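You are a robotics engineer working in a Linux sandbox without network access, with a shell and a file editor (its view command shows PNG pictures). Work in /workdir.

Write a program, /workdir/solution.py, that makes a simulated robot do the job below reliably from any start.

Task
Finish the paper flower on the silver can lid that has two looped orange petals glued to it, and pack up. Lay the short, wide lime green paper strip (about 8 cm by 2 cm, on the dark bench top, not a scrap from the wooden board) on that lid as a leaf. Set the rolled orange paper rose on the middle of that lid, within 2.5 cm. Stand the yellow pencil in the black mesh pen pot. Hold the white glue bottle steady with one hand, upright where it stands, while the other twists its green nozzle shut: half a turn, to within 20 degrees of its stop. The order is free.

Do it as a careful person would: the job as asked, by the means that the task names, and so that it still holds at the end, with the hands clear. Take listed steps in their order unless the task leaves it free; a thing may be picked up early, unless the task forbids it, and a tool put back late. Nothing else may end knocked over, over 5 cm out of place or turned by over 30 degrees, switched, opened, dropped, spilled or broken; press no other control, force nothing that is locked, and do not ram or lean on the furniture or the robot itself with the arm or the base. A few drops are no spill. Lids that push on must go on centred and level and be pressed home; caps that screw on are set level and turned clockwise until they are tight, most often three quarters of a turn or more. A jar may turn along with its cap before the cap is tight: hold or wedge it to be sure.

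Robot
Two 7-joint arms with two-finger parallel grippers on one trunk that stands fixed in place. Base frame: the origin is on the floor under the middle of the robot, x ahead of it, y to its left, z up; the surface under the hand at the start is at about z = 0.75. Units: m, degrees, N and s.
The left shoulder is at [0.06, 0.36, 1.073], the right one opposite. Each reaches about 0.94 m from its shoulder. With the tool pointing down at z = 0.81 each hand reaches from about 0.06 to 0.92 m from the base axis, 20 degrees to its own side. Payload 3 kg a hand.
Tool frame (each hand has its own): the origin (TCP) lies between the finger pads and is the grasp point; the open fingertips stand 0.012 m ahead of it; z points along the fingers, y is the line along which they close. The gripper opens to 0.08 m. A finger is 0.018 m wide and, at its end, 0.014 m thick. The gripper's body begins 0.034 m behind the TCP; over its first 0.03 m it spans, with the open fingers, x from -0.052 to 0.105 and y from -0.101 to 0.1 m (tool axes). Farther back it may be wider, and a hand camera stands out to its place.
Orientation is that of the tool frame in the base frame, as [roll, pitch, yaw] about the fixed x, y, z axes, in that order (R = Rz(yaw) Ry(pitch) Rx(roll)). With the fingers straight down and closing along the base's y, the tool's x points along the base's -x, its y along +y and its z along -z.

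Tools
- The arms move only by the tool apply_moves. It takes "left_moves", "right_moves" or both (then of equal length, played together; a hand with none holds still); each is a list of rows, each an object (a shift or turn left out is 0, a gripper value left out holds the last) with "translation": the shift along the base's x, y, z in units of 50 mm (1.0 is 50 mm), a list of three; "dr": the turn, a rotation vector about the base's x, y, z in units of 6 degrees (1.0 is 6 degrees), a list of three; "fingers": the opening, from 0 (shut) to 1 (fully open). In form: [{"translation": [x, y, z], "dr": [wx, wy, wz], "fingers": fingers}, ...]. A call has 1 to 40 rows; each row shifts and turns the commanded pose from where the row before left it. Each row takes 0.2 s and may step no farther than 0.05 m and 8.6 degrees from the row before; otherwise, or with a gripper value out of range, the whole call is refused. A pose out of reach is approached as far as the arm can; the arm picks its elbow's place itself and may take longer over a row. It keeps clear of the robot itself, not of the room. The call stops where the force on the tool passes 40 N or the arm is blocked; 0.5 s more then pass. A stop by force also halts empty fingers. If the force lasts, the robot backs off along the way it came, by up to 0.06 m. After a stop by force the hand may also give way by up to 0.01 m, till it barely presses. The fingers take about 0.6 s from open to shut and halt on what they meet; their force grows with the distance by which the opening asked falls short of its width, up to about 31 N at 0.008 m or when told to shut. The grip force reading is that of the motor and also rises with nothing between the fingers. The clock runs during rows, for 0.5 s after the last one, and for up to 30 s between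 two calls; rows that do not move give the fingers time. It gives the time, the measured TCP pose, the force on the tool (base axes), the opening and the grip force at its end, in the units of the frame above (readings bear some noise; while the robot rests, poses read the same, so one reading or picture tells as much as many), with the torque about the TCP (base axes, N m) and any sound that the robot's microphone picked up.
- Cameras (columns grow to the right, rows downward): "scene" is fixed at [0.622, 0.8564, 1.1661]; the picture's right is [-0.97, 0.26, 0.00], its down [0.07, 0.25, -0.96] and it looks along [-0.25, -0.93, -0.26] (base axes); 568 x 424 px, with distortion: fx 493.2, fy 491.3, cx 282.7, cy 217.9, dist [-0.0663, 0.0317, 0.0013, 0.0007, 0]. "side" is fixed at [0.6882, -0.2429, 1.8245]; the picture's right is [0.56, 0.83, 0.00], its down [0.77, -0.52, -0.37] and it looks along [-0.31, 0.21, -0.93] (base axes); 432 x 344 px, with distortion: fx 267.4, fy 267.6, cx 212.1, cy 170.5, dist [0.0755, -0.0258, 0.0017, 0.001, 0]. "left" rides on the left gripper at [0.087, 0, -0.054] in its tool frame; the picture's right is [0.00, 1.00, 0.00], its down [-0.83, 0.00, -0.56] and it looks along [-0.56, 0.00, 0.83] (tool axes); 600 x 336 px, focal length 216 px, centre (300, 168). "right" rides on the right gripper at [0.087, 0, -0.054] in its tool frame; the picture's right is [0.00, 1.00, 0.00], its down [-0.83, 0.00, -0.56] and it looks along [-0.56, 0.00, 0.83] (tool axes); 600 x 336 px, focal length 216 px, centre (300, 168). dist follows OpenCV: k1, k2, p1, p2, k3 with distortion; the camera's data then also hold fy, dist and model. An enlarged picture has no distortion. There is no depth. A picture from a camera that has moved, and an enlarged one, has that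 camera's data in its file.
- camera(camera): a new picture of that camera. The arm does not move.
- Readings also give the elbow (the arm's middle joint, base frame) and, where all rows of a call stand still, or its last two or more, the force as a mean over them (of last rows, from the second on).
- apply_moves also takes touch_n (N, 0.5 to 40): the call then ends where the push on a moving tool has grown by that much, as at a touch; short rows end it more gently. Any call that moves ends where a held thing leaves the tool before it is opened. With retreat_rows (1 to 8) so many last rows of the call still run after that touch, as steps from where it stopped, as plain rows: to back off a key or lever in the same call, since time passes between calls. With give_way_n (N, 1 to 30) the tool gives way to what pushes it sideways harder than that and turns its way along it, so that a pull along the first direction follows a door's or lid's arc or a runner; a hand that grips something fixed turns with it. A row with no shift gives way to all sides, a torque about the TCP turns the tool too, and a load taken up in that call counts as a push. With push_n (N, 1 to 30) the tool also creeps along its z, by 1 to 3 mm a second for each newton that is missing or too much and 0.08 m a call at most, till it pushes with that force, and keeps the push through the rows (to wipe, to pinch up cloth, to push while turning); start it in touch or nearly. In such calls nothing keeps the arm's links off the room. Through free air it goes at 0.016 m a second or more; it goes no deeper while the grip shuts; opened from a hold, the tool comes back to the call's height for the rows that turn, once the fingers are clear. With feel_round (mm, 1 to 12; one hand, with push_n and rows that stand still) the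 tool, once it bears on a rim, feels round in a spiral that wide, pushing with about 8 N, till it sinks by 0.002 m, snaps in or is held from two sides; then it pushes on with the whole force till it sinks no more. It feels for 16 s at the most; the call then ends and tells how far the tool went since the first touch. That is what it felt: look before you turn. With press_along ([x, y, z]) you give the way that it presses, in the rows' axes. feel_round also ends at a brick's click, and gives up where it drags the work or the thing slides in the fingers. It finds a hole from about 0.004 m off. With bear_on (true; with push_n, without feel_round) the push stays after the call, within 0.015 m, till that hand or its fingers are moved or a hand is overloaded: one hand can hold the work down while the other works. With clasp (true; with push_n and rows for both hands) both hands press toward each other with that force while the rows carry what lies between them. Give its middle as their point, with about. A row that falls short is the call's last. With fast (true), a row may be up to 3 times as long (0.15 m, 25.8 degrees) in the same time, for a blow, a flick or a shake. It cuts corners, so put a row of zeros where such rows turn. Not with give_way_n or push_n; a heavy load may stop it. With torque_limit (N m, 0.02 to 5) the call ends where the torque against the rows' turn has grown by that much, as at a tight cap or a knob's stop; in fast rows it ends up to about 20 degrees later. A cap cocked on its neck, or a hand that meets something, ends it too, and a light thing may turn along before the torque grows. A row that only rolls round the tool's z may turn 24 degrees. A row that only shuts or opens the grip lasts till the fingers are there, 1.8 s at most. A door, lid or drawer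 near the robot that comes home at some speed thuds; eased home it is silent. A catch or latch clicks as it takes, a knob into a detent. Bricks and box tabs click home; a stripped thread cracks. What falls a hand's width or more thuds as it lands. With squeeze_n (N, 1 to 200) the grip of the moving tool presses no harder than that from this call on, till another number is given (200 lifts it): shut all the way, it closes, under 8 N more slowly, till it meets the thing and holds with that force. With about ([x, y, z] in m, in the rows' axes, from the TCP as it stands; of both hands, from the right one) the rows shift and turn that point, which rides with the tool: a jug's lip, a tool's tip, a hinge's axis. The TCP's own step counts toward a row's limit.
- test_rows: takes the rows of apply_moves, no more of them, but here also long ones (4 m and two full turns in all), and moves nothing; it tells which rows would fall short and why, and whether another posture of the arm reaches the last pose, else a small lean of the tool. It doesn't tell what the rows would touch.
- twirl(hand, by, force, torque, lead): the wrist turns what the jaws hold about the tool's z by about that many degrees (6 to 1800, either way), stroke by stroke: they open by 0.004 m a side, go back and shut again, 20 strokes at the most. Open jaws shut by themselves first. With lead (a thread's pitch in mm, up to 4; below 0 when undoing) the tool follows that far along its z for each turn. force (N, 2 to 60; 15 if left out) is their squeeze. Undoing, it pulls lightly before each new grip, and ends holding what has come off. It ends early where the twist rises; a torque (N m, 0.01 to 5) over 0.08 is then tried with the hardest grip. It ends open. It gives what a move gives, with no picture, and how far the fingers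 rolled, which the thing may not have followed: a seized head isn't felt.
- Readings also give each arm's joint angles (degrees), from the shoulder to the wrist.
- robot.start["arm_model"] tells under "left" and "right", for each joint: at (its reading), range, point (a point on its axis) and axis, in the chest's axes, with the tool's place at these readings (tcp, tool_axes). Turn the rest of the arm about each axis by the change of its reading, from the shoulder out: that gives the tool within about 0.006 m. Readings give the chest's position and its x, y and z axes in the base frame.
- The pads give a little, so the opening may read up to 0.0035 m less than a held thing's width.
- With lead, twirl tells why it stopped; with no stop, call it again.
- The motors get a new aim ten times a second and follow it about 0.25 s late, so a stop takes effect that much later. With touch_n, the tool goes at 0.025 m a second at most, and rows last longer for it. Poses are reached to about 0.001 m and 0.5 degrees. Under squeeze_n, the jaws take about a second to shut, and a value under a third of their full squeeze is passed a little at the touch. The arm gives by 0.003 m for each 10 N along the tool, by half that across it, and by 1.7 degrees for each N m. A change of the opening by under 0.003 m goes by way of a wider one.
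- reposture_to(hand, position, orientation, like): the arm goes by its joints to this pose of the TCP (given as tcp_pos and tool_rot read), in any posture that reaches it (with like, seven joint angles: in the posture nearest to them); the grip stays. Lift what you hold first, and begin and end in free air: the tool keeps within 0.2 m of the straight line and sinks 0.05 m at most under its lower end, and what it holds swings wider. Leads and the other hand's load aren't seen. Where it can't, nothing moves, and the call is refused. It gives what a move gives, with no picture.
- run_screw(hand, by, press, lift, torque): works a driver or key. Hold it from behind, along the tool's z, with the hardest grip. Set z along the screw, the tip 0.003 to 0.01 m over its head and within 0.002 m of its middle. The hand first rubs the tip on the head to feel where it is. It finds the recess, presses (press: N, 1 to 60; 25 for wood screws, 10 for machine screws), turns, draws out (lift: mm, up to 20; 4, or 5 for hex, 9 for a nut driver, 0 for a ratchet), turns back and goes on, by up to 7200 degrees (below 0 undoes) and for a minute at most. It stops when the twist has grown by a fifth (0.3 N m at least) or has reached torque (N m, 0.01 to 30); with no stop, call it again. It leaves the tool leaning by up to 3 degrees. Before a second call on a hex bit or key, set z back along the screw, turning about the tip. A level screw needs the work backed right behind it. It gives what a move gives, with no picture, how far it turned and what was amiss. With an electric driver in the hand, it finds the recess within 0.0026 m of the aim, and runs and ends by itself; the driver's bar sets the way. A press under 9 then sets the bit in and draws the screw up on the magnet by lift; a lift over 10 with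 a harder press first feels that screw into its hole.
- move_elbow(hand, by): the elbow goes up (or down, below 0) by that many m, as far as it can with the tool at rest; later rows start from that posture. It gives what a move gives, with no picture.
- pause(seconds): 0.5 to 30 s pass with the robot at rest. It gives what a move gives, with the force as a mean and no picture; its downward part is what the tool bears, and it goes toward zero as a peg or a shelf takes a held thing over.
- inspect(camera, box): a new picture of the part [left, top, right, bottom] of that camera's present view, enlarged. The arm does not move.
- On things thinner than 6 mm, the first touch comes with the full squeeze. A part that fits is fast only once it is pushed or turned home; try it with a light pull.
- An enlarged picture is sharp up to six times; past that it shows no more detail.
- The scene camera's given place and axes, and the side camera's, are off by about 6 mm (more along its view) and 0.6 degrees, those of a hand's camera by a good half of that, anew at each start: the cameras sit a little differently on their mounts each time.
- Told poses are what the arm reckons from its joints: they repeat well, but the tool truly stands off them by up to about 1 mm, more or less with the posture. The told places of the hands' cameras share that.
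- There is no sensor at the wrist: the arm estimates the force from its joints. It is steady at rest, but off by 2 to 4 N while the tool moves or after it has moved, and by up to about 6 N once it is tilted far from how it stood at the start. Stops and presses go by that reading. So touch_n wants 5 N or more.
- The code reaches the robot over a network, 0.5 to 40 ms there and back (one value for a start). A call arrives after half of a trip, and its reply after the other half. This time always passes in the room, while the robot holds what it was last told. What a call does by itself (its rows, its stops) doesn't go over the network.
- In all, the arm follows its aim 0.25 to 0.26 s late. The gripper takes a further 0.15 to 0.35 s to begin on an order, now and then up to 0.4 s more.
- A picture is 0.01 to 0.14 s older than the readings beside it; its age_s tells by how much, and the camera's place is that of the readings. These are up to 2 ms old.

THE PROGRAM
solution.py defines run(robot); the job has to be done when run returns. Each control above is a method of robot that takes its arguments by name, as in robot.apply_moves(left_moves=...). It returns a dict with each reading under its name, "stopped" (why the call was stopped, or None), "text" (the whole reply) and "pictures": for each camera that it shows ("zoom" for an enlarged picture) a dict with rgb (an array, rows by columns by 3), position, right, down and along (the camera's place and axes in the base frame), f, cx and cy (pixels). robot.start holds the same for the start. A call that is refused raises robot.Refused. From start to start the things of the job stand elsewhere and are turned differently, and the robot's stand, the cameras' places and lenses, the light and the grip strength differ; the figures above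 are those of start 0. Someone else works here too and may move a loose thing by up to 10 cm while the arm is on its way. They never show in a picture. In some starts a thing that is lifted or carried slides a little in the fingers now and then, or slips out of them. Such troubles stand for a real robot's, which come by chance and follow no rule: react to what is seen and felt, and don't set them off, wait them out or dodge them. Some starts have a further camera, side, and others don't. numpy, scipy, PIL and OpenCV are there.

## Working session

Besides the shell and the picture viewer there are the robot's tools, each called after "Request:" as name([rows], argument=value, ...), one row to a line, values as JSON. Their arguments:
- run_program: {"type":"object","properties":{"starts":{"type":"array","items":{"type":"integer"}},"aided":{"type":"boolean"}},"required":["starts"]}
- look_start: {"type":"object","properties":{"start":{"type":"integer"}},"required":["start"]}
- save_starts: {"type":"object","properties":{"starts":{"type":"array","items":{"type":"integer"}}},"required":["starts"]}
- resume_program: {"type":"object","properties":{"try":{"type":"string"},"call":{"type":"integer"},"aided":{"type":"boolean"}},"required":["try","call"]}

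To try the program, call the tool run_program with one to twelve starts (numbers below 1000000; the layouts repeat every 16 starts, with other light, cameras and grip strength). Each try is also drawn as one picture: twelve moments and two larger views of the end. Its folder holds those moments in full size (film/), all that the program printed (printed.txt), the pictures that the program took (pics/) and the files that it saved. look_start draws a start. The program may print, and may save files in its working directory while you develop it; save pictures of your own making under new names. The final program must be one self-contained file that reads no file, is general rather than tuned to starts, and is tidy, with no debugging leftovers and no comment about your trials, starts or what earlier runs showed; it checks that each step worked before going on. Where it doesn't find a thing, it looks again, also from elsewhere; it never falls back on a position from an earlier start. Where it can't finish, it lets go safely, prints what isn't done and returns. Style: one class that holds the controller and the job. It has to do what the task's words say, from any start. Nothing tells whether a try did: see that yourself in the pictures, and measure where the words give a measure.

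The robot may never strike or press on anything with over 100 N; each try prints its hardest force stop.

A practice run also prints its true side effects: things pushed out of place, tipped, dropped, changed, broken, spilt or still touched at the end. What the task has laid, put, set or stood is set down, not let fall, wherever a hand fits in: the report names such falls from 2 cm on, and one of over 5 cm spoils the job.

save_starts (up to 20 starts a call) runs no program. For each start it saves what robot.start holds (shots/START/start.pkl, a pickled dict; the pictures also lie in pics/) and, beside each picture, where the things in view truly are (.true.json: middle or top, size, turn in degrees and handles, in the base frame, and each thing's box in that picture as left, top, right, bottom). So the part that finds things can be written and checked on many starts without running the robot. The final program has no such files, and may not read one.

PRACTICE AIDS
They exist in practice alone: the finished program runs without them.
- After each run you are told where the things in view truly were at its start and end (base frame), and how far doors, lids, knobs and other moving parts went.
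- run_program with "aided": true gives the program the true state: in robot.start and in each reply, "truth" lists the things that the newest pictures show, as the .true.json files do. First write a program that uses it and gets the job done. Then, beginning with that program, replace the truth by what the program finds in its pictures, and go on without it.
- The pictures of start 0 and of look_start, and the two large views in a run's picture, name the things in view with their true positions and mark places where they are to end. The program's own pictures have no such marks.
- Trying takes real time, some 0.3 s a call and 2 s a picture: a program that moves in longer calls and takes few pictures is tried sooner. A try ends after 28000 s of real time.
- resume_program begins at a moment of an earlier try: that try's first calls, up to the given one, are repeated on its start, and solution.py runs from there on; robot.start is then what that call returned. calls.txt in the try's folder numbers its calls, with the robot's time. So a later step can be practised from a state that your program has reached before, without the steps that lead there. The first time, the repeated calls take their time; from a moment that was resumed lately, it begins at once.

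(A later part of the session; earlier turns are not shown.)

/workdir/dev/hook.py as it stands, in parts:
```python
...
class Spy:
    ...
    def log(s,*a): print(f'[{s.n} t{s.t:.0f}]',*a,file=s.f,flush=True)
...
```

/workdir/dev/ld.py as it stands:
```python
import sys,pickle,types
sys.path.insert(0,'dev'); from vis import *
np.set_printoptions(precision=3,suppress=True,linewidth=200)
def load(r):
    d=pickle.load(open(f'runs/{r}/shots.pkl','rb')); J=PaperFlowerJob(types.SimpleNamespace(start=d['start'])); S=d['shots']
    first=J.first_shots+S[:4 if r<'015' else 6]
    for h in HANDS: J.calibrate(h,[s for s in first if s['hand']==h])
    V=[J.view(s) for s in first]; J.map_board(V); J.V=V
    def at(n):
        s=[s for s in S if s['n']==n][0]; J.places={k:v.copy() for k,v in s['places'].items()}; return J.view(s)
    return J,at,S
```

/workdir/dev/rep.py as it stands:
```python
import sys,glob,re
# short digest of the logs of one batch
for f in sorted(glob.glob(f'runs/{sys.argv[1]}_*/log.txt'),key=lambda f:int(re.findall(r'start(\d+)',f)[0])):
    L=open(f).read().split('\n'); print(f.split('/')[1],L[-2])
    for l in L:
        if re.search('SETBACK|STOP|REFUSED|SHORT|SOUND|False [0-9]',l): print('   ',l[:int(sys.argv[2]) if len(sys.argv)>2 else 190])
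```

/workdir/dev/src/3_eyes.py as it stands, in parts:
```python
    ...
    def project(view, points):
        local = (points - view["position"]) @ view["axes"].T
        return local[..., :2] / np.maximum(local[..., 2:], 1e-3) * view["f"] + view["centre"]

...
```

Request:
run_program(starts=[47,13,65,67,69,72,74,78], aided=true)

```text
start 47: the program ran to its end; ended at 215 s after 138 calls; force stops 0; side effects: none; picture: runs/025_start47/film.png
truly, at the start (base frame, m): paper strip middle [0.43, -0.2, 0.75], its own corners [[0.389, -0.189, 0.75], [0.388, -0.208, 0.75], [0.471, -0.211, 0.75], [0.472, -0.192, 0.75]], 100% lying open; can lid with two petals middle [0.71, -0.119, 0.791], turned -90.0 degrees; paper rose middle [0.697, 0.071, 0.801], turned -166.0 degrees; pencil middle [0.259, -0.052, 0.753], turned 139.0 degrees; pen pot middle [0.392, -0.069, 0.799], turned 90.0 degrees; glue bottle middle [0.45, 0.021, 0.808], turned 122.0 degrees; glue nozzle middle [0.45, 0.021, 0.879], turned to 180.0 degrees (shut 0.0, open 180.0); glue bottle collar middle [0.45, 0.021, 0.861], turned 122.0 degrees; glue gun switch middle [0.62, 0.445, 0.907], slid to 0.0 (shut 0.0, open 0.012); hot glue stick middle [0.581, 0.438, 0.884], slid to 0.0 (shut 0.0, open 0.044); ruler middle [0.735, -0.204, 0.791], turned -121.0 degrees; paper strip middle [0.757, -0.229, 0.792], its own corners [[0.715, -0.221, 0.792], [0.715, -0.241, 0.792], [0.798, -0.238, 0.793], [0.798, -0.218, 0.792]], 100% lying open; flower stand middle [0.852, -0.323, 0.861], turned -90.0 degrees; paper strip middle [0.785, -0.27, 0.795], its own corners [[0.792, -0.228, 0.792], [0.761, -0.304, 0.803], [0.779, -0.311, 0.803], [0.81, -0.236, 0.792]], 100% lying open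; paper strip middle [0.782, -0.272, 0.794], its own corners [[0.794, -0.231, 0.791], [0.754, -0.303, 0.8], [0.771, -0.313, 0.8], [0.811, -0.241, 0.792]], 100% lying open; paper strip middle [0.784, -0.273, 0.795], its own corners [[0.793, -0.232, 0.792], [0.757, -0.305, 0.801], [0.775, -0.314, 0.801], [0.811, -0.24, 0.792]], 100% lying open
truly, at the end (base frame, m): paper strip middle [0.689, -0.118, 0.793], its own corners [[0.709, -0.151, 0.792], [0.723, -0.137, 0.792], [0.674, -0.088, 0.792], [0.66, -0.101, 0.792]], 99% lying open; can lid with two petals middle [0.71, -0.119, 0.791], turned -90.0 degrees; paper rose middle [0.713, -0.118, 0.803], turned 152.0 degrees; pencil middle [0.389, -0.056, 0.823], turned 93.0 degrees; pen pot middle [0.392, -0.069, 0.799], turned 90.0 degrees; glue bottle middle [0.449, 0.021, 0.808], turned 122.0 degrees; glue nozzle middle [0.449, 0.021, 0.879], turned to 0.0 degrees (shut 0.0, open 180.0); water bowl middle [0.34, 0.61, 0.778], turned -90.0 degrees; hot glue stick middle [0.581, 0.438, 0.884], slid to 0.0 (shut 0.0, open 0.044)
truly, parts that move: glue nozzle turns from 0 (shut) to 180 (open) degrees: 180 at the start, -0 to 180 on the way, 0 at the end; glue gun switch slides from 0 (shut) to 12 (open) mm: 0 at the start, 0 to 0 on the way, 0 at the end; hot glue stick slides from 0 (shut) to 44 (open) mm: 0 at the start, 0 to 0 on the way, 0 at the end; glue gun trigger slides from 0 (shut) to 10 (open) mm: -0 at the start, -0 to -0 on the way, -0 at the end
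All done.

start 13: the program ran to its end; ended at 208 s after 140 calls; force stops 0; side effects: none; picture: runs/025_start13/film.png
truly, at the start (base frame, m): paper strip middle [0.43, -0.2, 0.75], its own corners [[0.389, -0.189, 0.75], [0.388, -0.209, 0.75], [0.471, -0.211, 0.75], [0.472, -0.192, 0.75]], 100% lying open; can lid with two petals middle [0.709, -0.119, 0.791], turned -90.0 degrees; paper rose middle [0.678, 0.07, 0.801], turned -50.0 degrees; pencil middle [0.394, -0.102, 0.753], turned -81.0 degrees; pen pot middle [0.422, 0.356, 0.799], turned 95.0 degrees; glue bottle middle [0.307, 0.121, 0.808], turned 88.0 degrees; glue nozzle middle [0.307, 0.121, 0.879], turned to 180.0 degrees (shut 0.0, open 180.0); glue gun switch middle [0.621, 0.445, 0.907], slid to 0.0 (shut 0.0, open 0.012); hot glue stick middle [0.581, 0.438, 0.884], slid to 0.0 (shut 0.0, open 0.044); paper petal middle [0.753, -0.116, 0.802], its own corners [[0.735, -0.11, 0.793], [0.738, -0.129, 0.792], [0.769, -0.123, 0.806], [0.766, -0.104, 0.806]], 99% lying open; paper petal middle [0.744, -0.094, 0.801], its own corners [[0.725, -0.094, 0.792], [0.734, -0.111, 0.793], [0.762, -0.094, 0.804], [0.753, -0.078, 0.804]], 100% lying open; ruler middle [0.735, -0.204, 0.791], turned -121.0 degrees; paper strip middle [0.757, -0.23, 0.792], its own corners [[0.715, -0.221, 0.792], [0.715, -0.241, 0.792], [0.798, -0.238, 0.793], [0.798, -0.218, 0.792]], 100% lying open; zigzag paper strip middle [0.821, -0.175, 0.799], its own corners [[0.786, -0.129, 0.792], [0.774, -0.235, 0.792], [0.862, -0.233, 0.81], [0.833, -0.066, 0.793]], 100% lying open; glue gun middle [0.671, 0.454, 0.838], turned 10.0 degrees; paper strip middle [0.78, -0.264, 0.792], its own corners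 [[0.802, -0.227, 0.79], [0.744, -0.287, 0.794], [0.758, -0.3, 0.794], [0.816, -0.241, 0.79]], 100% lying open
truly, at the end (base frame, m): paper strip middle [0.692, -0.125, 0.793], its own corners [[0.718, -0.097, 0.792], [0.701, -0.088, 0.792], [0.667, -0.148, 0.792], [0.684, -0.158, 0.792]], 94% lying open; can lid with two petals middle [0.71, -0.119, 0.791], turned -90.0 degrees; paper rose middle [0.711, -0.117, 0.803], turned -62.0 degrees; pencil middle [0.406, 0.356, 0.825], turned 13.0 degrees; pen pot middle [0.422, 0.356, 0.799], turned 95.0 degrees; glue bottle middle [0.307, 0.12, 0.808], turned 87.0 degrees; glue nozzle middle [0.307, 0.12, 0.879], turned to 0.0 degrees (shut 0.0, open 180.0); water bowl middle [0.34, 0.61, 0.778], turned -90.0 degrees; hot glue stick middle [0.581, 0.438, 0.884], slid to 0.0 (shut 0.0, open 0.044); glue gun switch middle [0.621, 0.445, 0.907], slid to 0.0 (shut 0.0, open 0.012)
truly, parts that move: glue nozzle turns from 0 (shut) to 180 (open) degrees: 180 at the start, -0 to 180 on the way, 0 at the end; glue gun switch slides from 0 (shut) to 12 (open) mm: 0 at the start, 0 to 0 on the way, 0 at the end; hot glue stick slides from 0 (shut) to 44 (open) mm: 0 at the start, 0 to 0 on the way, 0 at the end; glue gun trigger slides from 0 (shut) to 10 (open) mm: -0 at the start, -0 to -0 on the way, -0 at the end
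All done.

start 65: the program ran to its end; ended at 225 s after 143 calls; force stops 0; side effects: none; picture: runs/025_start65/film.png
truly, at the start (base frame, m): paper strip middle [0.43, -0.15, 0.75], its own corners [[0.389, -0.139, 0.75], [0.388, -0.159, 0.75], [0.471, -0.161, 0.75], [0.472, -0.142, 0.75]], 100% lying open; can lid with two petals middle [0.709, -0.069, 0.791], turned -90.0 degrees; paper rose middle [0.658, 0.1, 0.801], turned 75.0 degrees; pencil middle [0.45, 0.176, 0.753], turned 3.0 degrees; pen pot middle [0.251, 0.227, 0.799], turned 166.0 degrees; glue bottle middle [0.347, 0.111, 0.808], turned 52.0 degrees; glue nozzle middle [0.347, 0.111, 0.879], turned to 180.0 degrees (shut 0.0, open 180.0); glue gun switch middle [0.621, 0.495, 0.907], slid to 0.0 (shut 0.0, open 0.012); hot glue stick middle [0.581, 0.488, 0.884], slid to 0.0 (shut 0.0, open 0.044); glue gun middle [0.671, 0.504, 0.838], turned 10.0 degrees; glue gun trigger middle [0.666, 0.503, 0.849], slid to -0.0 (shut 0.0, open 0.01)
truly, at the end (base frame, m): paper strip middle [0.693, -0.077, 0.793], its own corners [[0.669, -0.101, 0.792], [0.686, -0.11, 0.792], [0.719, -0.049, 0.792], [0.702, -0.04, 0.792]], 95% lying open; can lid with two petals middle [0.71, -0.069, 0.791], turned -90.0 degrees; paper rose middle [0.71, -0.07, 0.803], turned 64.0 degrees; pencil middle [0.239, 0.233, 0.823], turned 154.0 degrees; pen pot middle [0.251, 0.227, 0.799], turned 166.0 degrees; glue bottle middle [0.348, 0.11, 0.808], turned 52.0 degrees; glue nozzle middle [0.348, 0.11, 0.879], turned to 0.0 degrees (shut 0.0, open 180.0); hot glue stick middle [0.581, 0.488, 0.884], slid to 0.0 (shut 0.0, open 0.044); glue gun switch middle [0.621, 0.495, 0.907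], slid to 0.0 (shut 0.0, open 0.012); water bowl middle [0.34, 0.66, 0.778], turned -90.0 degrees
truly, parts that move: glue nozzle turns from 0 (shut) to 180 (open) degrees: 180 at the start, -0 to 180 on the way, 0 at the end; glue gun switch slides from 0 (shut) to 12 (open) mm: 0 at the start, 0 to 0 on the way, 0 at the end; hot glue stick slides from 0 (shut) to 44 (open) mm: 0 at the start, 0 to 0 on the way, 0 at the end; glue gun trigger slides from 0 (shut) to 10 (open) mm: -0 at the start, -0 to -0 on the way, -0 at the end
All done.

start 67: the program ran to its end; ended at 205 s after 140 calls; force stops 0; side effects: none; picture: runs/025_start67/film.png
truly, at the start (base frame, m): paper strip middle [0.43, -0.2, 0.75], its own corners [[0.389, -0.189, 0.75], [0.388, -0.208, 0.75], [0.471, -0.211, 0.75], [0.472, -0.192, 0.75]], 100% lying open; can lid with two petals middle [0.71, -0.119, 0.791], turned -90.0 degrees; paper rose middle [0.652, 0.076, 0.801], turned -97.0 degrees; pencil middle [0.46, -0.064, 0.753], turned 117.0 degrees; pen pot middle [0.255, 0.073, 0.799], turned -28.0 degrees; glue bottle middle [0.234, -0.074, 0.808], turned -73.0 degrees; glue nozzle middle [0.234, -0.074, 0.879], turned to 180.0 degrees (shut 0.0, open 180.0); tassel stand middle [0.722, 0.167, 0.838], turned -90.0 degrees; glue gun switch middle [0.62, 0.445, 0.907], slid to 0.0 (shut 0.0, open 0.012); paper scrap middle [0.674, 0.2, 0.79], its own corners [[0.664, 0.207, 0.79], [0.669, 0.194, 0.79], [0.679, 0.186, 0.79], [0.683, 0.212, 0.79]], 100% lying open; paper scrap middle [0.692, 0.175, 0.79], its own corners [[0.684, 0.211, 0.79], [0.673, 0.141, 0.79], [0.698, 0.133, 0.79], [0.714, 0.217, 0.79]], 100% lying open; paper basket middle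 [0.822, 0.148, 0.832], turned -110.0 degrees; hot glue stick middle [0.581, 0.438, 0.884], slid to 0.0 (shut 0.0, open 0.044); paper scrap middle [0.768, 0.206, 0.79], its own corners [[0.762, 0.226, 0.79], [0.76, 0.191, 0.79], [0.773, 0.18, 0.79], [0.777, 0.228, 0.79]], 100% lying open; paper scrap middle [0.813, 0.213, 0.79], its own corners [[0.78, 0.23, 0.79], [0.775, 0.183, 0.79], [0.85, 0.2, 0.79], [0.848, 0.238, 0.79]], 100% lying open; glue bottle collar middle [0.234, -0.074, 0.861], turned -73.0 degrees
truly, at the end (base frame, m): paper strip middle [0.697, -0.13, 0.792], its own corners [[0.711, -0.093, 0.792], [0.692, -0.09, 0.792], [0.683, -0.164, 0.792], [0.703, -0.166, 0.792]], 100% lying open; can lid with two petals middle [0.71, -0.119, 0.791], turned -90.0 degrees; paper rose middle [0.711, -0.117, 0.803], turned -138.0 degrees; pencil middle [0.247, 0.084, 0.823], turned 121.0 degrees; pen pot middle [0.255, 0.073, 0.799], turned -28.0 degrees; glue bottle middle [0.234, -0.074, 0.808], turned -73.0 degrees; glue nozzle middle [0.234, -0.074, 0.879], turned to 0.0 degrees (shut 0.0, open 180.0); water bowl middle [0.34, 0.61, 0.778], turned -90.0 degrees; hot glue stick middle [0.581, 0.438, 0.884], slid to 0.0 (shut 0.0, open 0.044)
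truly, parts that move: glue nozzle turns from 0 (shut) to 180 (open) degrees: 180 at the start, -0 to 180 on the way, 0 at the end; glue gun switch slides from 0 (shut) to 12 (open) mm: 0 at the start, 0 to 0 on the way, 0 at the end; hot glue stick slides from 0 (shut) to 44 (open) mm: 0 at the start, 0 to 0 on the way, 0 at the end; glue gun trigger slides from 0 (shut) to 10 (open) mm: -0 at the start, -0 to -0 on the way, -0 at the end
All done.

start 69: the program ran to its end; ended at 221 s after 140 calls; force stops 0; side effects: none; picture: runs/025_start69/film.png
truly, at the start (base frame, m): paper strip middle [0.48, -0.15, 0.75], its own corners [[0.439, -0.139, 0.75], [0.438, -0.159, 0.75], [0.521, -0.161, 0.75], [0.522, -0.142, 0.75]], 100% lying open; can lid with two petals middle [0.759, -0.069, 0.791], turned -90.0 degrees; paper rose middle [0.717, 0.041, 0.801], turned -18.0 degrees; pencil middle [0.349, -0.005, 0.753], turned 121.0 degrees; pen pot middle [0.382, 0.156, 0.799], turned -142.0 degrees; glue bottle middle [0.522, -0.021, 0.808], turned 34.0 degrees; glue nozzle middle [0.522, -0.021, 0.879], turned to 180.0 degrees (shut 0.0, open 180.0); glue bottle collar middle [0.522, -0.021, 0.861], turned 34.0 degrees; glue gun switch middle [0.671, 0.495, 0.907], slid to 0.0 (shut 0.0, open 0.012); hot glue stick middle [0.631, 0.488, 0.884], slid to 0.0 (shut 0.0, open 0.044); tassel stand middle [0.772, 0.217, 0.838], turned -90.0 degrees; paper scrap middle [0.724, 0.25, 0.79], its own corners [[0.714, 0.256, 0.79], [0.719, 0.244, 0.79], [0.729, 0.236, 0.79], [0.733, 0.262, 0.79]], 100% lying open; paper scrap middle [0.742, 0.225, 0.79], its own corners [[0.734, 0.261, 0.79], [0.723, 0.191, 0.79], [0.748, 0.183, 0.79],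 [0.764, 0.266, 0.79]], 100% lying open; glue gun middle [0.721, 0.503, 0.838], turned 10.0 degrees
truly, at the end (base frame, m): paper strip middle [0.741, -0.076, 0.794], its own corners [[0.77, -0.053, 0.792], [0.754, -0.042, 0.792], [0.718, -0.087, 0.792], [0.734, -0.099, 0.792]], 81% lying open; can lid with two petals middle [0.76, -0.069, 0.791], turned -90.0 degrees; paper rose middle [0.764, -0.067, 0.803], turned -33.0 degrees; pencil middle [0.367, 0.162, 0.825], turned -19.0 degrees; pen pot middle [0.382, 0.156, 0.799], turned -142.0 degrees; glue bottle middle [0.522, -0.021, 0.808], turned 34.0 degrees; glue nozzle middle [0.522, -0.021, 0.879], turned to 0.0 degrees (shut 0.0, open 180.0)
truly, parts that move: glue nozzle turns from 0 (shut) to 180 (open) degrees: 180 at the start, -0 to 180 on the way, 0 at the end; glue gun switch slides from 0 (shut) to 12 (open) mm: 0 at the start, 0 to 0 on the way, 0 at the end; hot glue stick slides from 0 (shut) to 44 (open) mm: 0 at the start, 0 to 0 on the way, 0 at the end; glue gun trigger slides from 0 (shut) to 10 (open) mm: -0 at the start, -0 to -0 on the way, -0 at the end
All done.

start 72: the program ran to its end; ended at 211 s after 138 calls; force stops 0; side effects: none; picture: runs/025_start72/film.png
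truly, at the start (base frame, m): paper strip middle [0.43, -0.15, 0.75], its own corners [[0.389, -0.139, 0.75], [0.388, -0.159, 0.75], [0.471, -0.161, 0.75], [0.472, -0.142, 0.75]], 100% lying open; can lid with two petals middle [0.709, -0.069, 0.791], turned -90.0 degrees; paper rose middle [0.693, 0.087, 0.801], turned 75.0 degrees; pencil middle [0.336, 0.06, 0.753], turned 138.0 degrees; pen pot middle [0.428, 0.304, 0.799], turned 82.0 degrees; glue bottle middle [0.582, 0.056, 0.808], turned 43.0 degrees; glue nozzle middle [0.582, 0.056, 0.879], turned to 180.0 degrees (shut 0.0, open 180.0); glue gun switch middle [0.621, 0.495, 0.907], slid to 0.0 (shut 0.0, open 0.012); hot glue stick middle [0.581, 0.488, 0.884], slid to 0.0 (shut 0.0, open 0.044); glue gun middle [0.671, 0.504, 0.838], turned 10.0 degrees; glue gun trigger middle [0.666, 0.503, 0.849], slid to -0.0 (shut 0.0, open 0.01); paper scrap middle [0.674, 0.25, 0.79], its own corners [[0.664, 0.256, 0.79], [0.669, 0.244, 0.79], [0.679, 0.236, 0.79], [0.683, 0.262, 0.79]], 100% lying open; glue bottle collar middle [0.582, 0.056, 0.861], turned 43.0 degrees; tassel stand middle [0.722, 0.217, 0.838], turned -90.0 degrees; paper scrap middle [0.692, 0.225, 0.79], its own corners [[0.684, 0.261, 0.79], [0.673, 0.191, 0.79], [0.698, 0.183, 0.79], [0.714, 0.267, 0.79]], 100% lying open; battery pack middle [0.65, 0.5, 0.761], turned 10.0 degrees
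truly, at the end (base frame, m): paper strip middle [0.696, -0.075, 0.792], its own corners [[0.68, -0.043, 0.792], [0.666, -0.057, 0.793], [0.716, -0.11, 0.792], [0.73, -0.097, 0.792]], 100% lying open; can lid with two petals middle [0.71, -0.069, 0.791], turned -90.0 degrees; paper rose middle [0.711, -0.07, 0.803], turned 65.0 degrees; pencil middle [0.421, 0.318, 0.825], turned -69.0 degrees; pen pot middle [0.428, 0.304, 0.799], turned 82.0 degrees; glue bottle middle [0.582, 0.056, 0.808], turned 33.0 degrees; glue nozzle middle [0.582, 0.056, 0.879], turned to 0.0 degrees (shut 0.0, open 180.0); hot glue stick middle [0.581, 0.488, 0.884], slid to 0.0 (shut 0.0, open 0.044); water bowl middle [0.34, 0.66, 0.778], turned -90.0 degrees
truly, parts that move: glue nozzle turns from 0 (shut) to 180 (open) degrees: 180 at the start, -0 to 180 on the way, 0 at the end; glue gun switch slides from 0 (shut) to 12 (open) mm: 0 at the start, 0 to 0 on the way, 0 at the end; hot glue stick slides from 0 (shut) to 44 (open) mm: 0 at the start, 0 to 0 on the way, 0 at the end; glue gun trigger slides from 0 (shut) to 10 (open) mm: -0 at the start, -0 to -0 on the way, -0 at the end
All done.

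start 74: the program ran to its end; ended at 237 s after 157 calls; force stops 0; side effects: none; picture: runs/025_start74/film.png
truly, at the start (base frame, m): paper strip middle [0.43, -0.2, 0.75], its own corners [[0.389, -0.189, 0.75], [0.388, -0.208, 0.75], [0.471, -0.211, 0.75], [0.472, -0.192, 0.75]], 100% lying open; can lid with two petals middle [0.71, -0.119, 0.791], turned -90.0 degrees; paper rose middle [0.665, -0.022, 0.801], turned -175.0 degrees; pencil middle [0.462, 0.033, 0.753], turned 124.0 degrees; pen pot middle [0.275, 0.046, 0.799], turned -10.0 degrees; glue bottle middle [0.49, -0.171, 0.808], turned 56.0 degrees; glue nozzle middle [0.49, -0.171, 0.879], turned to 180.0 degrees (shut 0.0, open 180.0); tassel stand middle [0.722, 0.167, 0.838], turned -90.0 degrees; glue gun switch middle [0.62, 0.445, 0.907], slid to 0.0 (shut 0.0, open 0.012); hot glue stick middle [0.581, 0.438, 0.884], slid to 0.0 (shut 0.0, open 0.044); paper scrap middle [0.674, 0.2, 0.79], its own corners [[0.664, 0.207, 0.79], [0.669, 0.194, 0.79], [0.679, 0.186, 0.79], [0.683, 0.212, 0.79]], 100% lying open; paper scrap middle [0.692, 0.175, 0.79], its own corners [[0.684, 0.211, 0.79], [0.673, 0.141, 0.79], [0.698, 0.133, 0.79], [0.714, 0.217, 0.79]], 100% lying open; glue bottle collar middle [0.49, -0.171, 0.861], turned 56.0 degrees; paper basket middle [0.822, 0.148, 0.832], turned -110.0 degrees; paper scrap middle [0.768, 0.206, 0.79], its own corners [[0.762, 0.226, 0.79], [0.76, 0.191, 0.79], [0.773, 0.18, 0.79], [0.777, 0.228, 0.79]], 100% lying open; glue gun trigger middle [0.666, 0.453, 0.849], slid to -0.0 (shut 0.0, open 0.01)
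truly, at the end (base frame, m): paper strip middle [0.699, -0.133, 0.793], its own corners [[0.713, -0.097, 0.792], [0.693, -0.094, 0.792], [0.686, -0.164, 0.792], [0.705, -0.166, 0.792]], 94% lying open; can lid with two petals middle [0.71, -0.119, 0.791], turned -90.0 degrees; paper rose middle [0.711, -0.118, 0.803], turned 174.0 degrees; pencil middle [0.261, 0.053, 0.825], turned -26.0 degrees; pen pot middle [0.275, 0.046, 0.799], turned -10.0 degrees; glue bottle middle [0.491, -0.162, 0.808], turned 65.0 degrees; glue nozzle middle [0.491, -0.162, 0.879], turned to 0.0 degrees (shut 0.0, open 180.0); water bowl middle [0.34, 0.61, 0.778], turned -90.0 degrees; hot glue stick middle [0.581, 0.438, 0.884], slid to 0.0 (shut 0.0, open 0.044); glue gun switch middle [0.62, 0.445, 0.907], slid to 0.0 (shut 0.0, open 0.012)
truly, parts that move: glue nozzle turns from 0 (shut) to 180 (open) degrees: 180 at the start, -0 to 180 on the way, 0 at the end; glue gun switch slides from 0 (shut) to 12 (open) mm: 0 at the start, 0 to 0 on the way, 0 at the end; hot glue stick slides from 0 (shut) to 44 (open) mm: 0 at the start, 0 to 0 on the way, 0 at the end; glue gun trigger slides from 0 (shut) to 10 (open) mm: -0 at the start, -0 to -0 on the way, -0 at the end
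All done.

start 78: the program ran to its end; ended at 208 s after 138 calls; force stops 0; side effects: none; picture: runs/025_start78/film.png
truly, at the start (base frame, m): paper strip middle [0.48, -0.25, 0.75], its own corners [[0.439, -0.239, 0.75], [0.438, -0.258, 0.75], [0.521, -0.261, 0.75], [0.522, -0.242, 0.75]], 100% lying open; can lid with two petals middle [0.76, -0.169, 0.791], turned -90.0 degrees; paper rose middle [0.719, -0.031, 0.801], turned -35.0 degrees; pencil middle [0.399, -0.009, 0.753], turned -101.0 degrees; pen pot middle [0.313, 0.184, 0.799], turned 64.0 degrees; glue bottle middle [0.616, 0.039, 0.808], turned -78.0 degrees; glue nozzle middle [0.616, 0.039, 0.879], turned to 180.0 degrees (shut 0.0, open 180.0); glue gun switch middle [0.67, 0.395, 0.907], slid to 0.0 (shut 0.0, open 0.012); hot glue stick middle [0.631, 0.388, 0.884], slid to 0.0 (shut 0.0, open 0.044); paper sheet middle [0.67, -0.27, 0.751], its own corners [[0.64, -0.158, 0.75], [0.617, -0.379, 0.751], [0.704, -0.385, 0.751], [0.721, -0.158, 0.75]], 100% lying open; ruler middle [0.785, -0.254, 0.791], turned -121.0 degrees; glue bottle collar middle [0.616, 0.039, 0.861], turned -78.0 degrees; paper strip middle [0.807, -0.279, 0.792], its own corners [[0.765, -0.271, 0.792], [0.765, -0.291, 0.792], [0.848, -0.288, 0.793], [0.848, -0.268, 0.792]], 100% lying open; paper petal middle [0.803, -0.166, 0.802], its own corners [[0.785, -0.16, 0.793], [0.788, -0.179, 0.792], [0.819, -0.173, 0.806], [0.816, -0.154, 0.806]], 99% lying open; paper petal middle [0.794, -0.144, 0.801], its own corners [[0.775, -0.144, 0.792], [0.784, -0.161, 0.793], [0.812, -0.144, 0.804], [0.803, -0.128, 0.804]], 100% lying open; paper strip middle [0.83, -0.314, 0.792], its own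 corners [[0.852, -0.277, 0.79], [0.794, -0.337, 0.794], [0.808, -0.35, 0.794], [0.866, -0.291, 0.79]], 100% lying open
truly, at the end (base frame, m): paper strip middle [0.747, -0.183, 0.792], its own corners [[0.76, -0.146, 0.792], [0.741, -0.144, 0.792], [0.734, -0.215, 0.792], [0.753, -0.218, 0.792]], 97% lying open; can lid with two petals middle [0.76, -0.169, 0.791], turned -90.0 degrees; paper rose middle [0.761, -0.17, 0.803], turned -18.0 degrees; pencil middle [0.305, 0.197, 0.824], turned -56.0 degrees; pen pot middle [0.313, 0.184, 0.799], turned 64.0 degrees; glue bottle middle [0.616, 0.038, 0.808], turned -78.0 degrees; glue nozzle middle [0.616, 0.038, 0.879], turned to 0.0 degrees (shut 0.0, open 180.0); water bowl middle [0.39, 0.56, 0.778], turned -90.0 degrees
truly, parts that move: glue nozzle turns from 0 (shut) to 180 (open) degrees: 180 at the start, -0 to 180 on the way, 0 at the end; glue gun switch slides from 0 (shut) to 12 (open) mm: 0 at the start, 0 to 0 on the way, 0 at the end; hot glue stick slides from 0 (shut) to 44 (open) mm: 0 at the start, 0 to 0 on the way, 0 at the end; glue gun trigger slides from 0 (shut) to 10 (open) mm: -0 at the start, -0 to -0 on the way, -0 at the end
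All done.
```

```bash
cd /workdir; python dev/rep.py 025; grep -h -A1 -E "grip .* 0\.00[0-3]" runs/025_start69/log.txt | cut -c1-150; python - <<'E'
exec(open('dev/ld.py').read())
import re
ims=[]
for st in (69,65,13,72):
    r=f'025_start{st}'; J,at,S=load(r); ns=[int(m[1]) for l in open(f'runs/{r}/log.txt') if (m:=re.match(r'\[(\d+) t\d+\] (see lid)',l))][1:]
    row=[]
    for n in (ns[0],ns[1],ns[-1]):
        v=at(n); s=[s for s in S if s['n']==n][0]; t=s['truth']['paper strip']; print(st,n,t.get('lies_open'),end=' | ')
        c=np.array(t['centre']); p=J.project(v,c).astype(int); h=60 if n==ns[0] else 36
        im=cv2.getRectSubPix(v['rgb'][...,::-1].copy(),(int(h*2.8),h*2),(float(p[0]),float(p[1]))); row.append(cv2.resize(im,(308,220),interpolation=cv2.INTER_CUBIC))
    ims.append(np.hstack(row)); print()
cv2.imwrite('/tmp/a.png',np.vstack(ims))
E
```

```text
025_start13 [140 t208] end cpu 15
025_start47 [138 t215] end cpu 13
025_start65 [143 t225] end cpu 14
025_start67 [140 t205] end cpu 14
025_start69 [140 t221] end cpu 13
025_start72 [138 t211] end cpu 13
025_start74 [157 t237] end cpu 14
025_start78 [138 t208] end cpu 13
[102 t162] grip right 0.0031 3.3 [ 0.498 -0.149  0.763 87.999  0.3  ] [-1.6, 0.4, 7.6]
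[105 t169] see lid True 1.00 [ 0.761 -0.069  0.79  19.84 ] err [2. 0.] 
69 105 0.68 | 69 113 0.81 | 69 138 0.81 | 
65 106 0.83 | 65 114 0.95 | 65 141 0.95 | 
13 105 0.84 | 13 113 0.93 | 13 138 0.94 | 
72 102 0.9 | 72 110 0.99 | 72 136 1.0 | 
```

View /tmp/a.png

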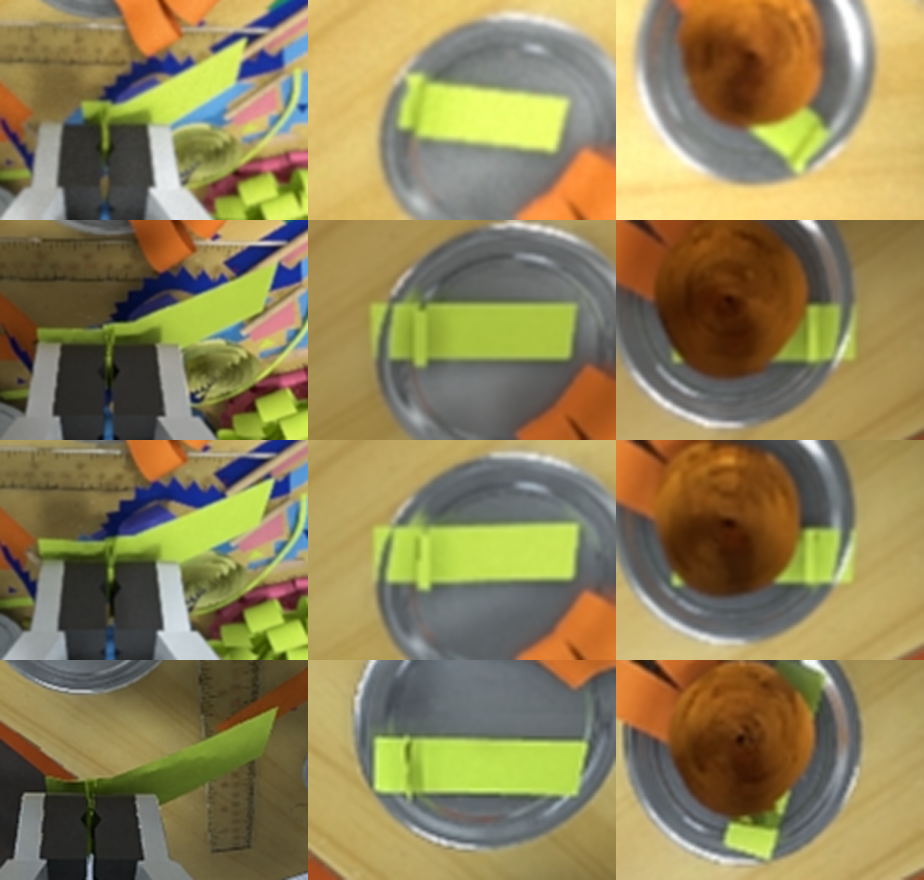

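```bash
cd /workdir && grep -E "^\[(10[5-9]|11[0-3]) " runs/025_start69/log.txt | cut -c1-120; cat > solution.py <<'E'
import numpy as np, cv2
def run(robot):
    ims=[]
    def show(tag,r):
        z=robot.inspect(camera='right',box=[200,190,400,302] if 'up' not in tag else [180,110,420,244]); im=cv2.resize(z['pictures']['zoom']['rgb'][...,::-1],(400,224)); cv2.putText(im,tag,(3,14),0,.5,(0,255,255),1); ims.append(im)
        c=robot.camera(camera='right'); T=[t for t in c['truth'] if t['name']=='paper strip' and abs(t['centre'][1]+0.07)<0.04]
        print(tag,r['right_tcp_pos'],r['right_finger_gap'],r['right_wrist_force'],[(t['centre'],t['lies_open']) for t in T],[t['centre'] for t in c['truth'] if 'two petals' in t['name']])
    show('start',robot.start)
    show('press',robot.apply_moves(right_moves=[{},{}],push_n=5))
    show('open',robot.apply_moves(right_moves=[{'fingers':0.15}]))
    show('open2',robot.apply_moves(right_moves=[{'fingers':0.28}]))
    for k in range(2): show(f'up{k}',robot.apply_moves(right_moves=[{'translation':[0,0,0.2]}]*2))
    cv2.imwrite('steps.png',np.vstack([np.hstack(ims[i:i+3]) for i in (0,3)]))
E
```

```text
[105 t169] see lid True 1.00 [ 0.761 -0.069  0.79  19.84 ] err [2. 0.] 
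[108 t174] lower True dz 0.8 gap 0.0014 [-0.5, 0.0, 0.0]
[113 t179] see lid True 0.96 [ 0.76  -0.069  0.79  19.067] err [0. 0.] 
[113 t179] leaf True
[113 t179] == set the rose on the lid
```

Request:
resume_program(try="025_start69", call=108, aided=true)

```text
start 69: the program ran to its end; ended at 180 s after 17 calls; force stops 0; side effects: none; picture: runs/026_start69/film.png
truly, at the start (base frame, m): paper strip middle [0.48, -0.15, 0.75], its own corners [[0.439, -0.139, 0.75], [0.438, -0.159, 0.75], [0.521, -0.161, 0.75], [0.522, -0.142, 0.75]], 100% lying open; can lid with two petals middle [0.759, -0.069, 0.791], turned -90.0 degrees; paper rose middle [0.717, 0.041, 0.801], turned -18.0 degrees; pencil middle [0.349, -0.005, 0.753], turned 121.0 degrees; pen pot middle [0.382, 0.156, 0.799], turned -142.0 degrees; glue bottle middle [0.522, -0.021, 0.808], turned 34.0 degrees; glue nozzle middle [0.522, -0.021, 0.879], turned to 180.0 degrees (shut 0.0, open 180.0); glue bottle collar middle [0.522, -0.021, 0.861], turned 34.0 degrees; glue gun switch middle [0.671, 0.495, 0.907], slid to 0.0 (shut 0.0, open 0.012); hot glue stick middle [0.631, 0.488, 0.884], slid to 0.0 (shut 0.0, open 0.044); tassel stand middle [0.772, 0.217, 0.838], turned -90.0 degrees; paper scrap middle [0.724, 0.25, 0.79], its own corners [[0.714, 0.256, 0.79], [0.719, 0.244, 0.79], [0.729, 0.236, 0.79], [0.733, 0.262, 0.79]], 100% lying open; paper scrap middle [0.742, 0.225, 0.79], its own corners [[0.734, 0.261, 0.79], [0.723, 0.191, 0.79], [0.748, 0.183, 0.79], [0.764, 0.266, 0.79]], 100% lying open; glue gun middle [0.721, 0.503, 0.838], turned 10.0 degrees
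truly, at the end (base frame, m): paper strip middle [0.747, -0.07, 0.794], its own corners [[0.777, -0.047, 0.792], [0.761, -0.036, 0.792], [0.725, -0.081, 0.792], [0.741, -0.093, 0.792]], 81% lying open; can lid with two petals middle [0.76, -0.069, 0.791], turned -90.0 degrees; paper rose middle [0.717, 0.041, 0.801], turned -18.0 degrees; pencil middle [0.367, 0.162, 0.825], turned -19.0 degrees; pen pot middle [0.382, 0.156, 0.799], turned -142.0 degrees; glue bottle middle [0.522, -0.021, 0.808], turned 34.0 degrees; glue nozzle middle [0.522, -0.021, 0.879], turned to 0.0 degrees (shut 0.0, open 180.0); paper petal middle [0.803, -0.066, 0.802], its own corners [[0.785, -0.06, 0.792], [0.788, -0.079, 0.792], [0.82, -0.073, 0.805], [0.817, -0.054, 0.805]], 96% lying open; paper petal middle [0.794, -0.044, 0.802], its own corners [[0.775, -0.044, 0.792], [0.784, -0.061, 0.792], [0.812, -0.044, 0.806], [0.802, -0.028, 0.806]], 100% lying open; ruler middle [0.785, -0.154, 0.791], turned -121.0 degrees; paper strip middle [0.807, -0.18, 0.792], its own corners [[0.765, -0.171, 0.792], [0.765, -0.191, 0.792], [0.848, -0.188, 0.793], [0.848, -0.168, 0.792]], 100% lying open; paper sheet middle [0.67, -0.17, 0.751], its own corners [[0.64, -0.058, 0.75], [0.617, -0.279, 0.751], [0.704, -0.285, 0.751], [0.721, -0.059, 0.75]], 100% lying open; paper sheet middle [0.683, 0.001, 0.75], its own corners [[0.666, 0.037, 0.75], [0.648, -0.039, 0.75], [0.702, -0.02, 0.75], [0.716, 0.026, 0.75]], 100% lying open; paper scrap middle [0.867, -0.11, 0.79], its own corners [[0.856, -0.087, 0.79], [0.861, -0.137, 0.79], [0.88, -0.135, 0.79], [0.873, -0.081, 0.79]], 100% lying open; paper scrap middle [0.847, -0.011, 0.79], its own corners [[0.832, 0.023, 0.79], [0.85, -0.05, 0.79], [0.866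, -0.046, 0.79], [0.84, 0.028, 0.79]], 100% lying open; long bamboo stick middle [0.851, -0.009, 0.795], turned -74.0 degrees
truly, parts that move: glue nozzle turns from 0 (shut) to 180 (open) degrees: 180 at the start, -0 to 180 on the way, 0 at the end; glue gun switch slides from 0 (shut) to 12 (open) mm: 0 at the start, 0 to 0 on the way, 0 at the end; hot glue stick slides from 0 (shut) to 44 (open) mm: 0 at the start, 0 to 0 on the way, 0 at the end
start [0.736, -0.0897, 0.8051] 0.0014 [-0.5, 0.0, 0.0] [([0.744, -0.077, 0.794], 0.76)] [[0.76, -0.069, 0.791]]
press [0.7363, -0.0894, 0.8048] 0.0014 [-0.6, 0.1, 4.8] [([0.744, -0.076, 0.794], 0.77)] [[0.76, -0.069, 0.791]]
open [0.7364, -0.0894, 0.8051] 0.0115 [0.1, 0.7, -0.5] [([0.746, -0.073, 0.794], 0.81)] [[0.76, -0.069, 0.791]]
open2 [0.7364, -0.0894, 0.8051] 0.0226 [0.0, 0.9, -0.8] [([0.749, -0.069, 0.794], 0.84)] [[0.76, -0.069, 0.791]]
up0 [0.7355, -0.0897, 0.8204] 0.0226 [0.5, 0.2, -1.6] [([0.747, -0.07, 0.794], 0.81)] [[0.76, -0.069, 0.791]]
up1 [0.7354, -0.0896, 0.8409] 0.0226 [0.5, 0.2, -0.8] [([0.747, -0.07, 0.794], 0.81)] [[0.76, -0.069, 0.791]]
```

```bash
cd /workdir && grep -E "^\[(9[4-9]|10[0-2]) " runs/025_start69/log.txt | cut -c1-130; grep -h -E "grip .* 0\.00[0-3][0-9]? " runs/025_*/log.txt runs/017_*/log.txt | awk '{printf "%s/%s ", $5,$NF}'; cat > solution.py <<'E'
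import numpy as np
def run(robot):
    def mv(rows,**k): return robot.apply_moves(right_moves=rows,**k)
    def T():
        c=robot.camera(camera='right'); t=[t for t in c['truth'] if t['name']=='paper strip' and t['centre'][0]<0.6][0]; k=np.array(t['own_corners'])
        return t['centre'],t['lies_open'],round(float(np.linalg.norm(k-np.roll(k,1,0),axis=1).max()),3)
    r=robot.start
    for gap,dx in ((0.014,0),(0.017,-0.034)):
        r=mv([{'fingers':gap/0.08,'translation':[dx/0.05,0,0]},{},{},{}])
        dz=0.7705-r['right_tcp_pos'][2]; mv([{'translation':[0,0,dz/0.05/4]}]*4); mv([{'translation':[0,0,-0.028]}]*10,touch_n=5.5)
        mv([{},{}],push_n=7); r=mv([{'fingers':0.0}]*2,squeeze_n=200); g=r['right_finger_gap']
        mv([{'translation':[0,0,0.3]}]*2); held=T(); mv([{'translation':[0,0,-0.285]}]*2); mv([{'fingers':0.125}]); r=mv([{'translation':[0,0,0.3]}]*3)
        print('gap',gap,'shut',g,'held',held,'laid',T())
E
```

```text
[94 t148] begin strip ('right', -0.018, -90, 0.87, (0.033, 200, 40)) [ 11 -11  14 130   3  61 -66] cost (0.7, 63)
[96 t150] see strip True 0.83 [  0.48   -0.149   0.75  177.983] err [-0.4  1.1] lies_open 1.0
[98 t151] see strip True 0.87 [  0.48   -0.149   0.75  178.004] err [0.  1.1] lies_open 1.0
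[100 t155] lower True dz 0.5 gap 0.0204 [1.4, 0.0, -1.3]
[102 t162] grip right 0.0031 3.3 [ 0.498 -0.149  0.763 87.999  0.3  ] [-1.6, 0.4, 7.6]
0.0018/6.6] 0.0015/8.1] 0.0018/4.5] 0.0018/2.8] 0.0031/7.6] 0.0017/6.6] 0.0017/9.6] 0.0021/11.2] 0.0523/0.7] 0.0018/6.8] 0.0018/8.2] 0.0016/10.0] 0.0019/11.0] 0.0015/10.7] 
```

Request:
resume_program(try="025_start69", call=97, aided=true)

```text
start 69: the program ran to its end; ended at 180 s after 22 calls; force stops 2, the hardest at 40 N; side effects: none; picture: runs/027_start69/film.png
truly, at the start (base frame, m): paper strip middle [0.48, -0.15, 0.75], its own corners [[0.439, -0.139, 0.75], [0.438, -0.159, 0.75], [0.521, -0.161, 0.75], [0.522, -0.142, 0.75]], 100% lying open; can lid with two petals middle [0.759, -0.069, 0.791], turned -90.0 degrees; paper rose middle [0.717, 0.041, 0.801], turned -18.0 degrees; pencil middle [0.349, -0.005, 0.753], turned 121.0 degrees; pen pot middle [0.382, 0.156, 0.799], turned -142.0 degrees; glue bottle middle [0.522, -0.021, 0.808], turned 34.0 degrees; glue nozzle middle [0.522, -0.021, 0.879], turned to 180.0 degrees (shut 0.0, open 180.0); glue bottle collar middle [0.522, -0.021, 0.861], turned 34.0 degrees; glue gun switch middle [0.671, 0.495, 0.907], slid to 0.0 (shut 0.0, open 0.012); hot glue stick middle [0.631, 0.488, 0.884], slid to 0.0 (shut 0.0, open 0.044); tassel stand middle [0.772, 0.217, 0.838], turned -90.0 degrees; paper scrap middle [0.724, 0.25, 0.79], its own corners [[0.714, 0.256, 0.79], [0.719, 0.244, 0.79], [0.729, 0.236, 0.79], [0.733, 0.262, 0.79]], 100% lying open; paper scrap middle [0.742, 0.225, 0.79], its own corners [[0.734, 0.261, 0.79], [0.723, 0.191, 0.79], [0.748, 0.183, 0.79], [0.764, 0.266, 0.79]], 100% lying open;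 glue gun middle [0.721, 0.503, 0.838], turned 10.0 degrees
truly, at the end (base frame, m): paper strip middle [0.479, -0.154, 0.751], its own corners [[0.451, -0.137, 0.75], [0.447, -0.156, 0.75], [0.508, -0.171, 0.75], [0.513, -0.153, 0.75]], 86% lying open; can lid with two petals middle [0.759, -0.069, 0.791], turned -90.0 degrees; paper rose middle [0.717, 0.041, 0.801], turned -18.0 degrees; pencil middle [0.367, 0.162, 0.825], turned -19.0 degrees; pen pot middle [0.382, 0.156, 0.799], turned -142.0 degrees; glue bottle middle [0.522, -0.021, 0.808], turned 34.0 degrees; glue nozzle middle [0.522, -0.021, 0.879], turned to 0.0 degrees (shut 0.0, open 180.0); glue bottle collar middle [0.522, -0.021, 0.861], turned 34.0 degrees; paper sheet middle [0.67, -0.17, 0.751], its own corners [[0.64, -0.058, 0.75], [0.617, -0.279, 0.751], [0.704, -0.285, 0.751], [0.721, -0.059, 0.75]], 100% lying open; paper sheet middle [0.683, 0.001, 0.75], its own corners [[0.666, 0.037, 0.75], [0.648, -0.039, 0.75], [0.702, -0.02, 0.75], [0.716, 0.026, 0.75]], 100% lying open; ruler middle [0.785, -0.154, 0.791], turned -121.0 degrees; paper strip middle [0.807, -0.18, 0.792], its own corners [[0.765, -0.171, 0.792], [0.765, -0.191, 0.792], [0.848, -0.188, 0.793], [0.848, -0.168, 0.792]], 100% lying open; paper petal middle [0.794, -0.044, 0.801], its own corners [[0.775, -0.044, 0.792], [0.784, -0.061, 0.793], [0.812, -0.044, 0.804], [0.803, -0.028, 0.804]], 100% lying open; paper petal middle [0.803, -0.066, 0.802], its own corners [[0.785, -0.06, 0.793], [0.788, -0.079, 0.792], [0.819, -0.073, 0.806], [0.816, -0.054, 0.806]], 99% lying open; paper strip middle [0.83, -0.214, 0.792], its own corners [[0.852, -0.177, 0.79], [0.794, -0.237, 0.794], [0.808, -0.25, 0.794], [0.866, -0.191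, 0.79]], 100% lying open; paper strip middle [0.832, -0.219, 0.793], its own corners [[0.851, -0.181, 0.791], [0.797, -0.243, 0.796], [0.812, -0.256, 0.796], [0.866, -0.194, 0.791]], 100% lying open
truly, parts that move: glue nozzle turns from 0 (shut) to 180 (open) degrees: 180 at the start, -0 to 180 on the way, 0 at the end; glue gun switch slides from 0 (shut) to 12 (open) mm: 0 at the start, 0 to 0 on the way, 0 at the end; hot glue stick slides from 0 (shut) to 44 (open) mm: 0 at the start, 0 to 0 on the way, 0 at the end
gap 0.014 shut 0.0012 held ([0.481, -0.151, 0.769], 0.87, 0.069) laid ([0.482, -0.151, 0.75], 0.93, 0.074)
gap 0.017 shut 0.0014 held ([0.478, -0.152, 0.77], 0.8, 0.061) laid ([0.479, -0.154, 0.751], 0.86, 0.064)
```

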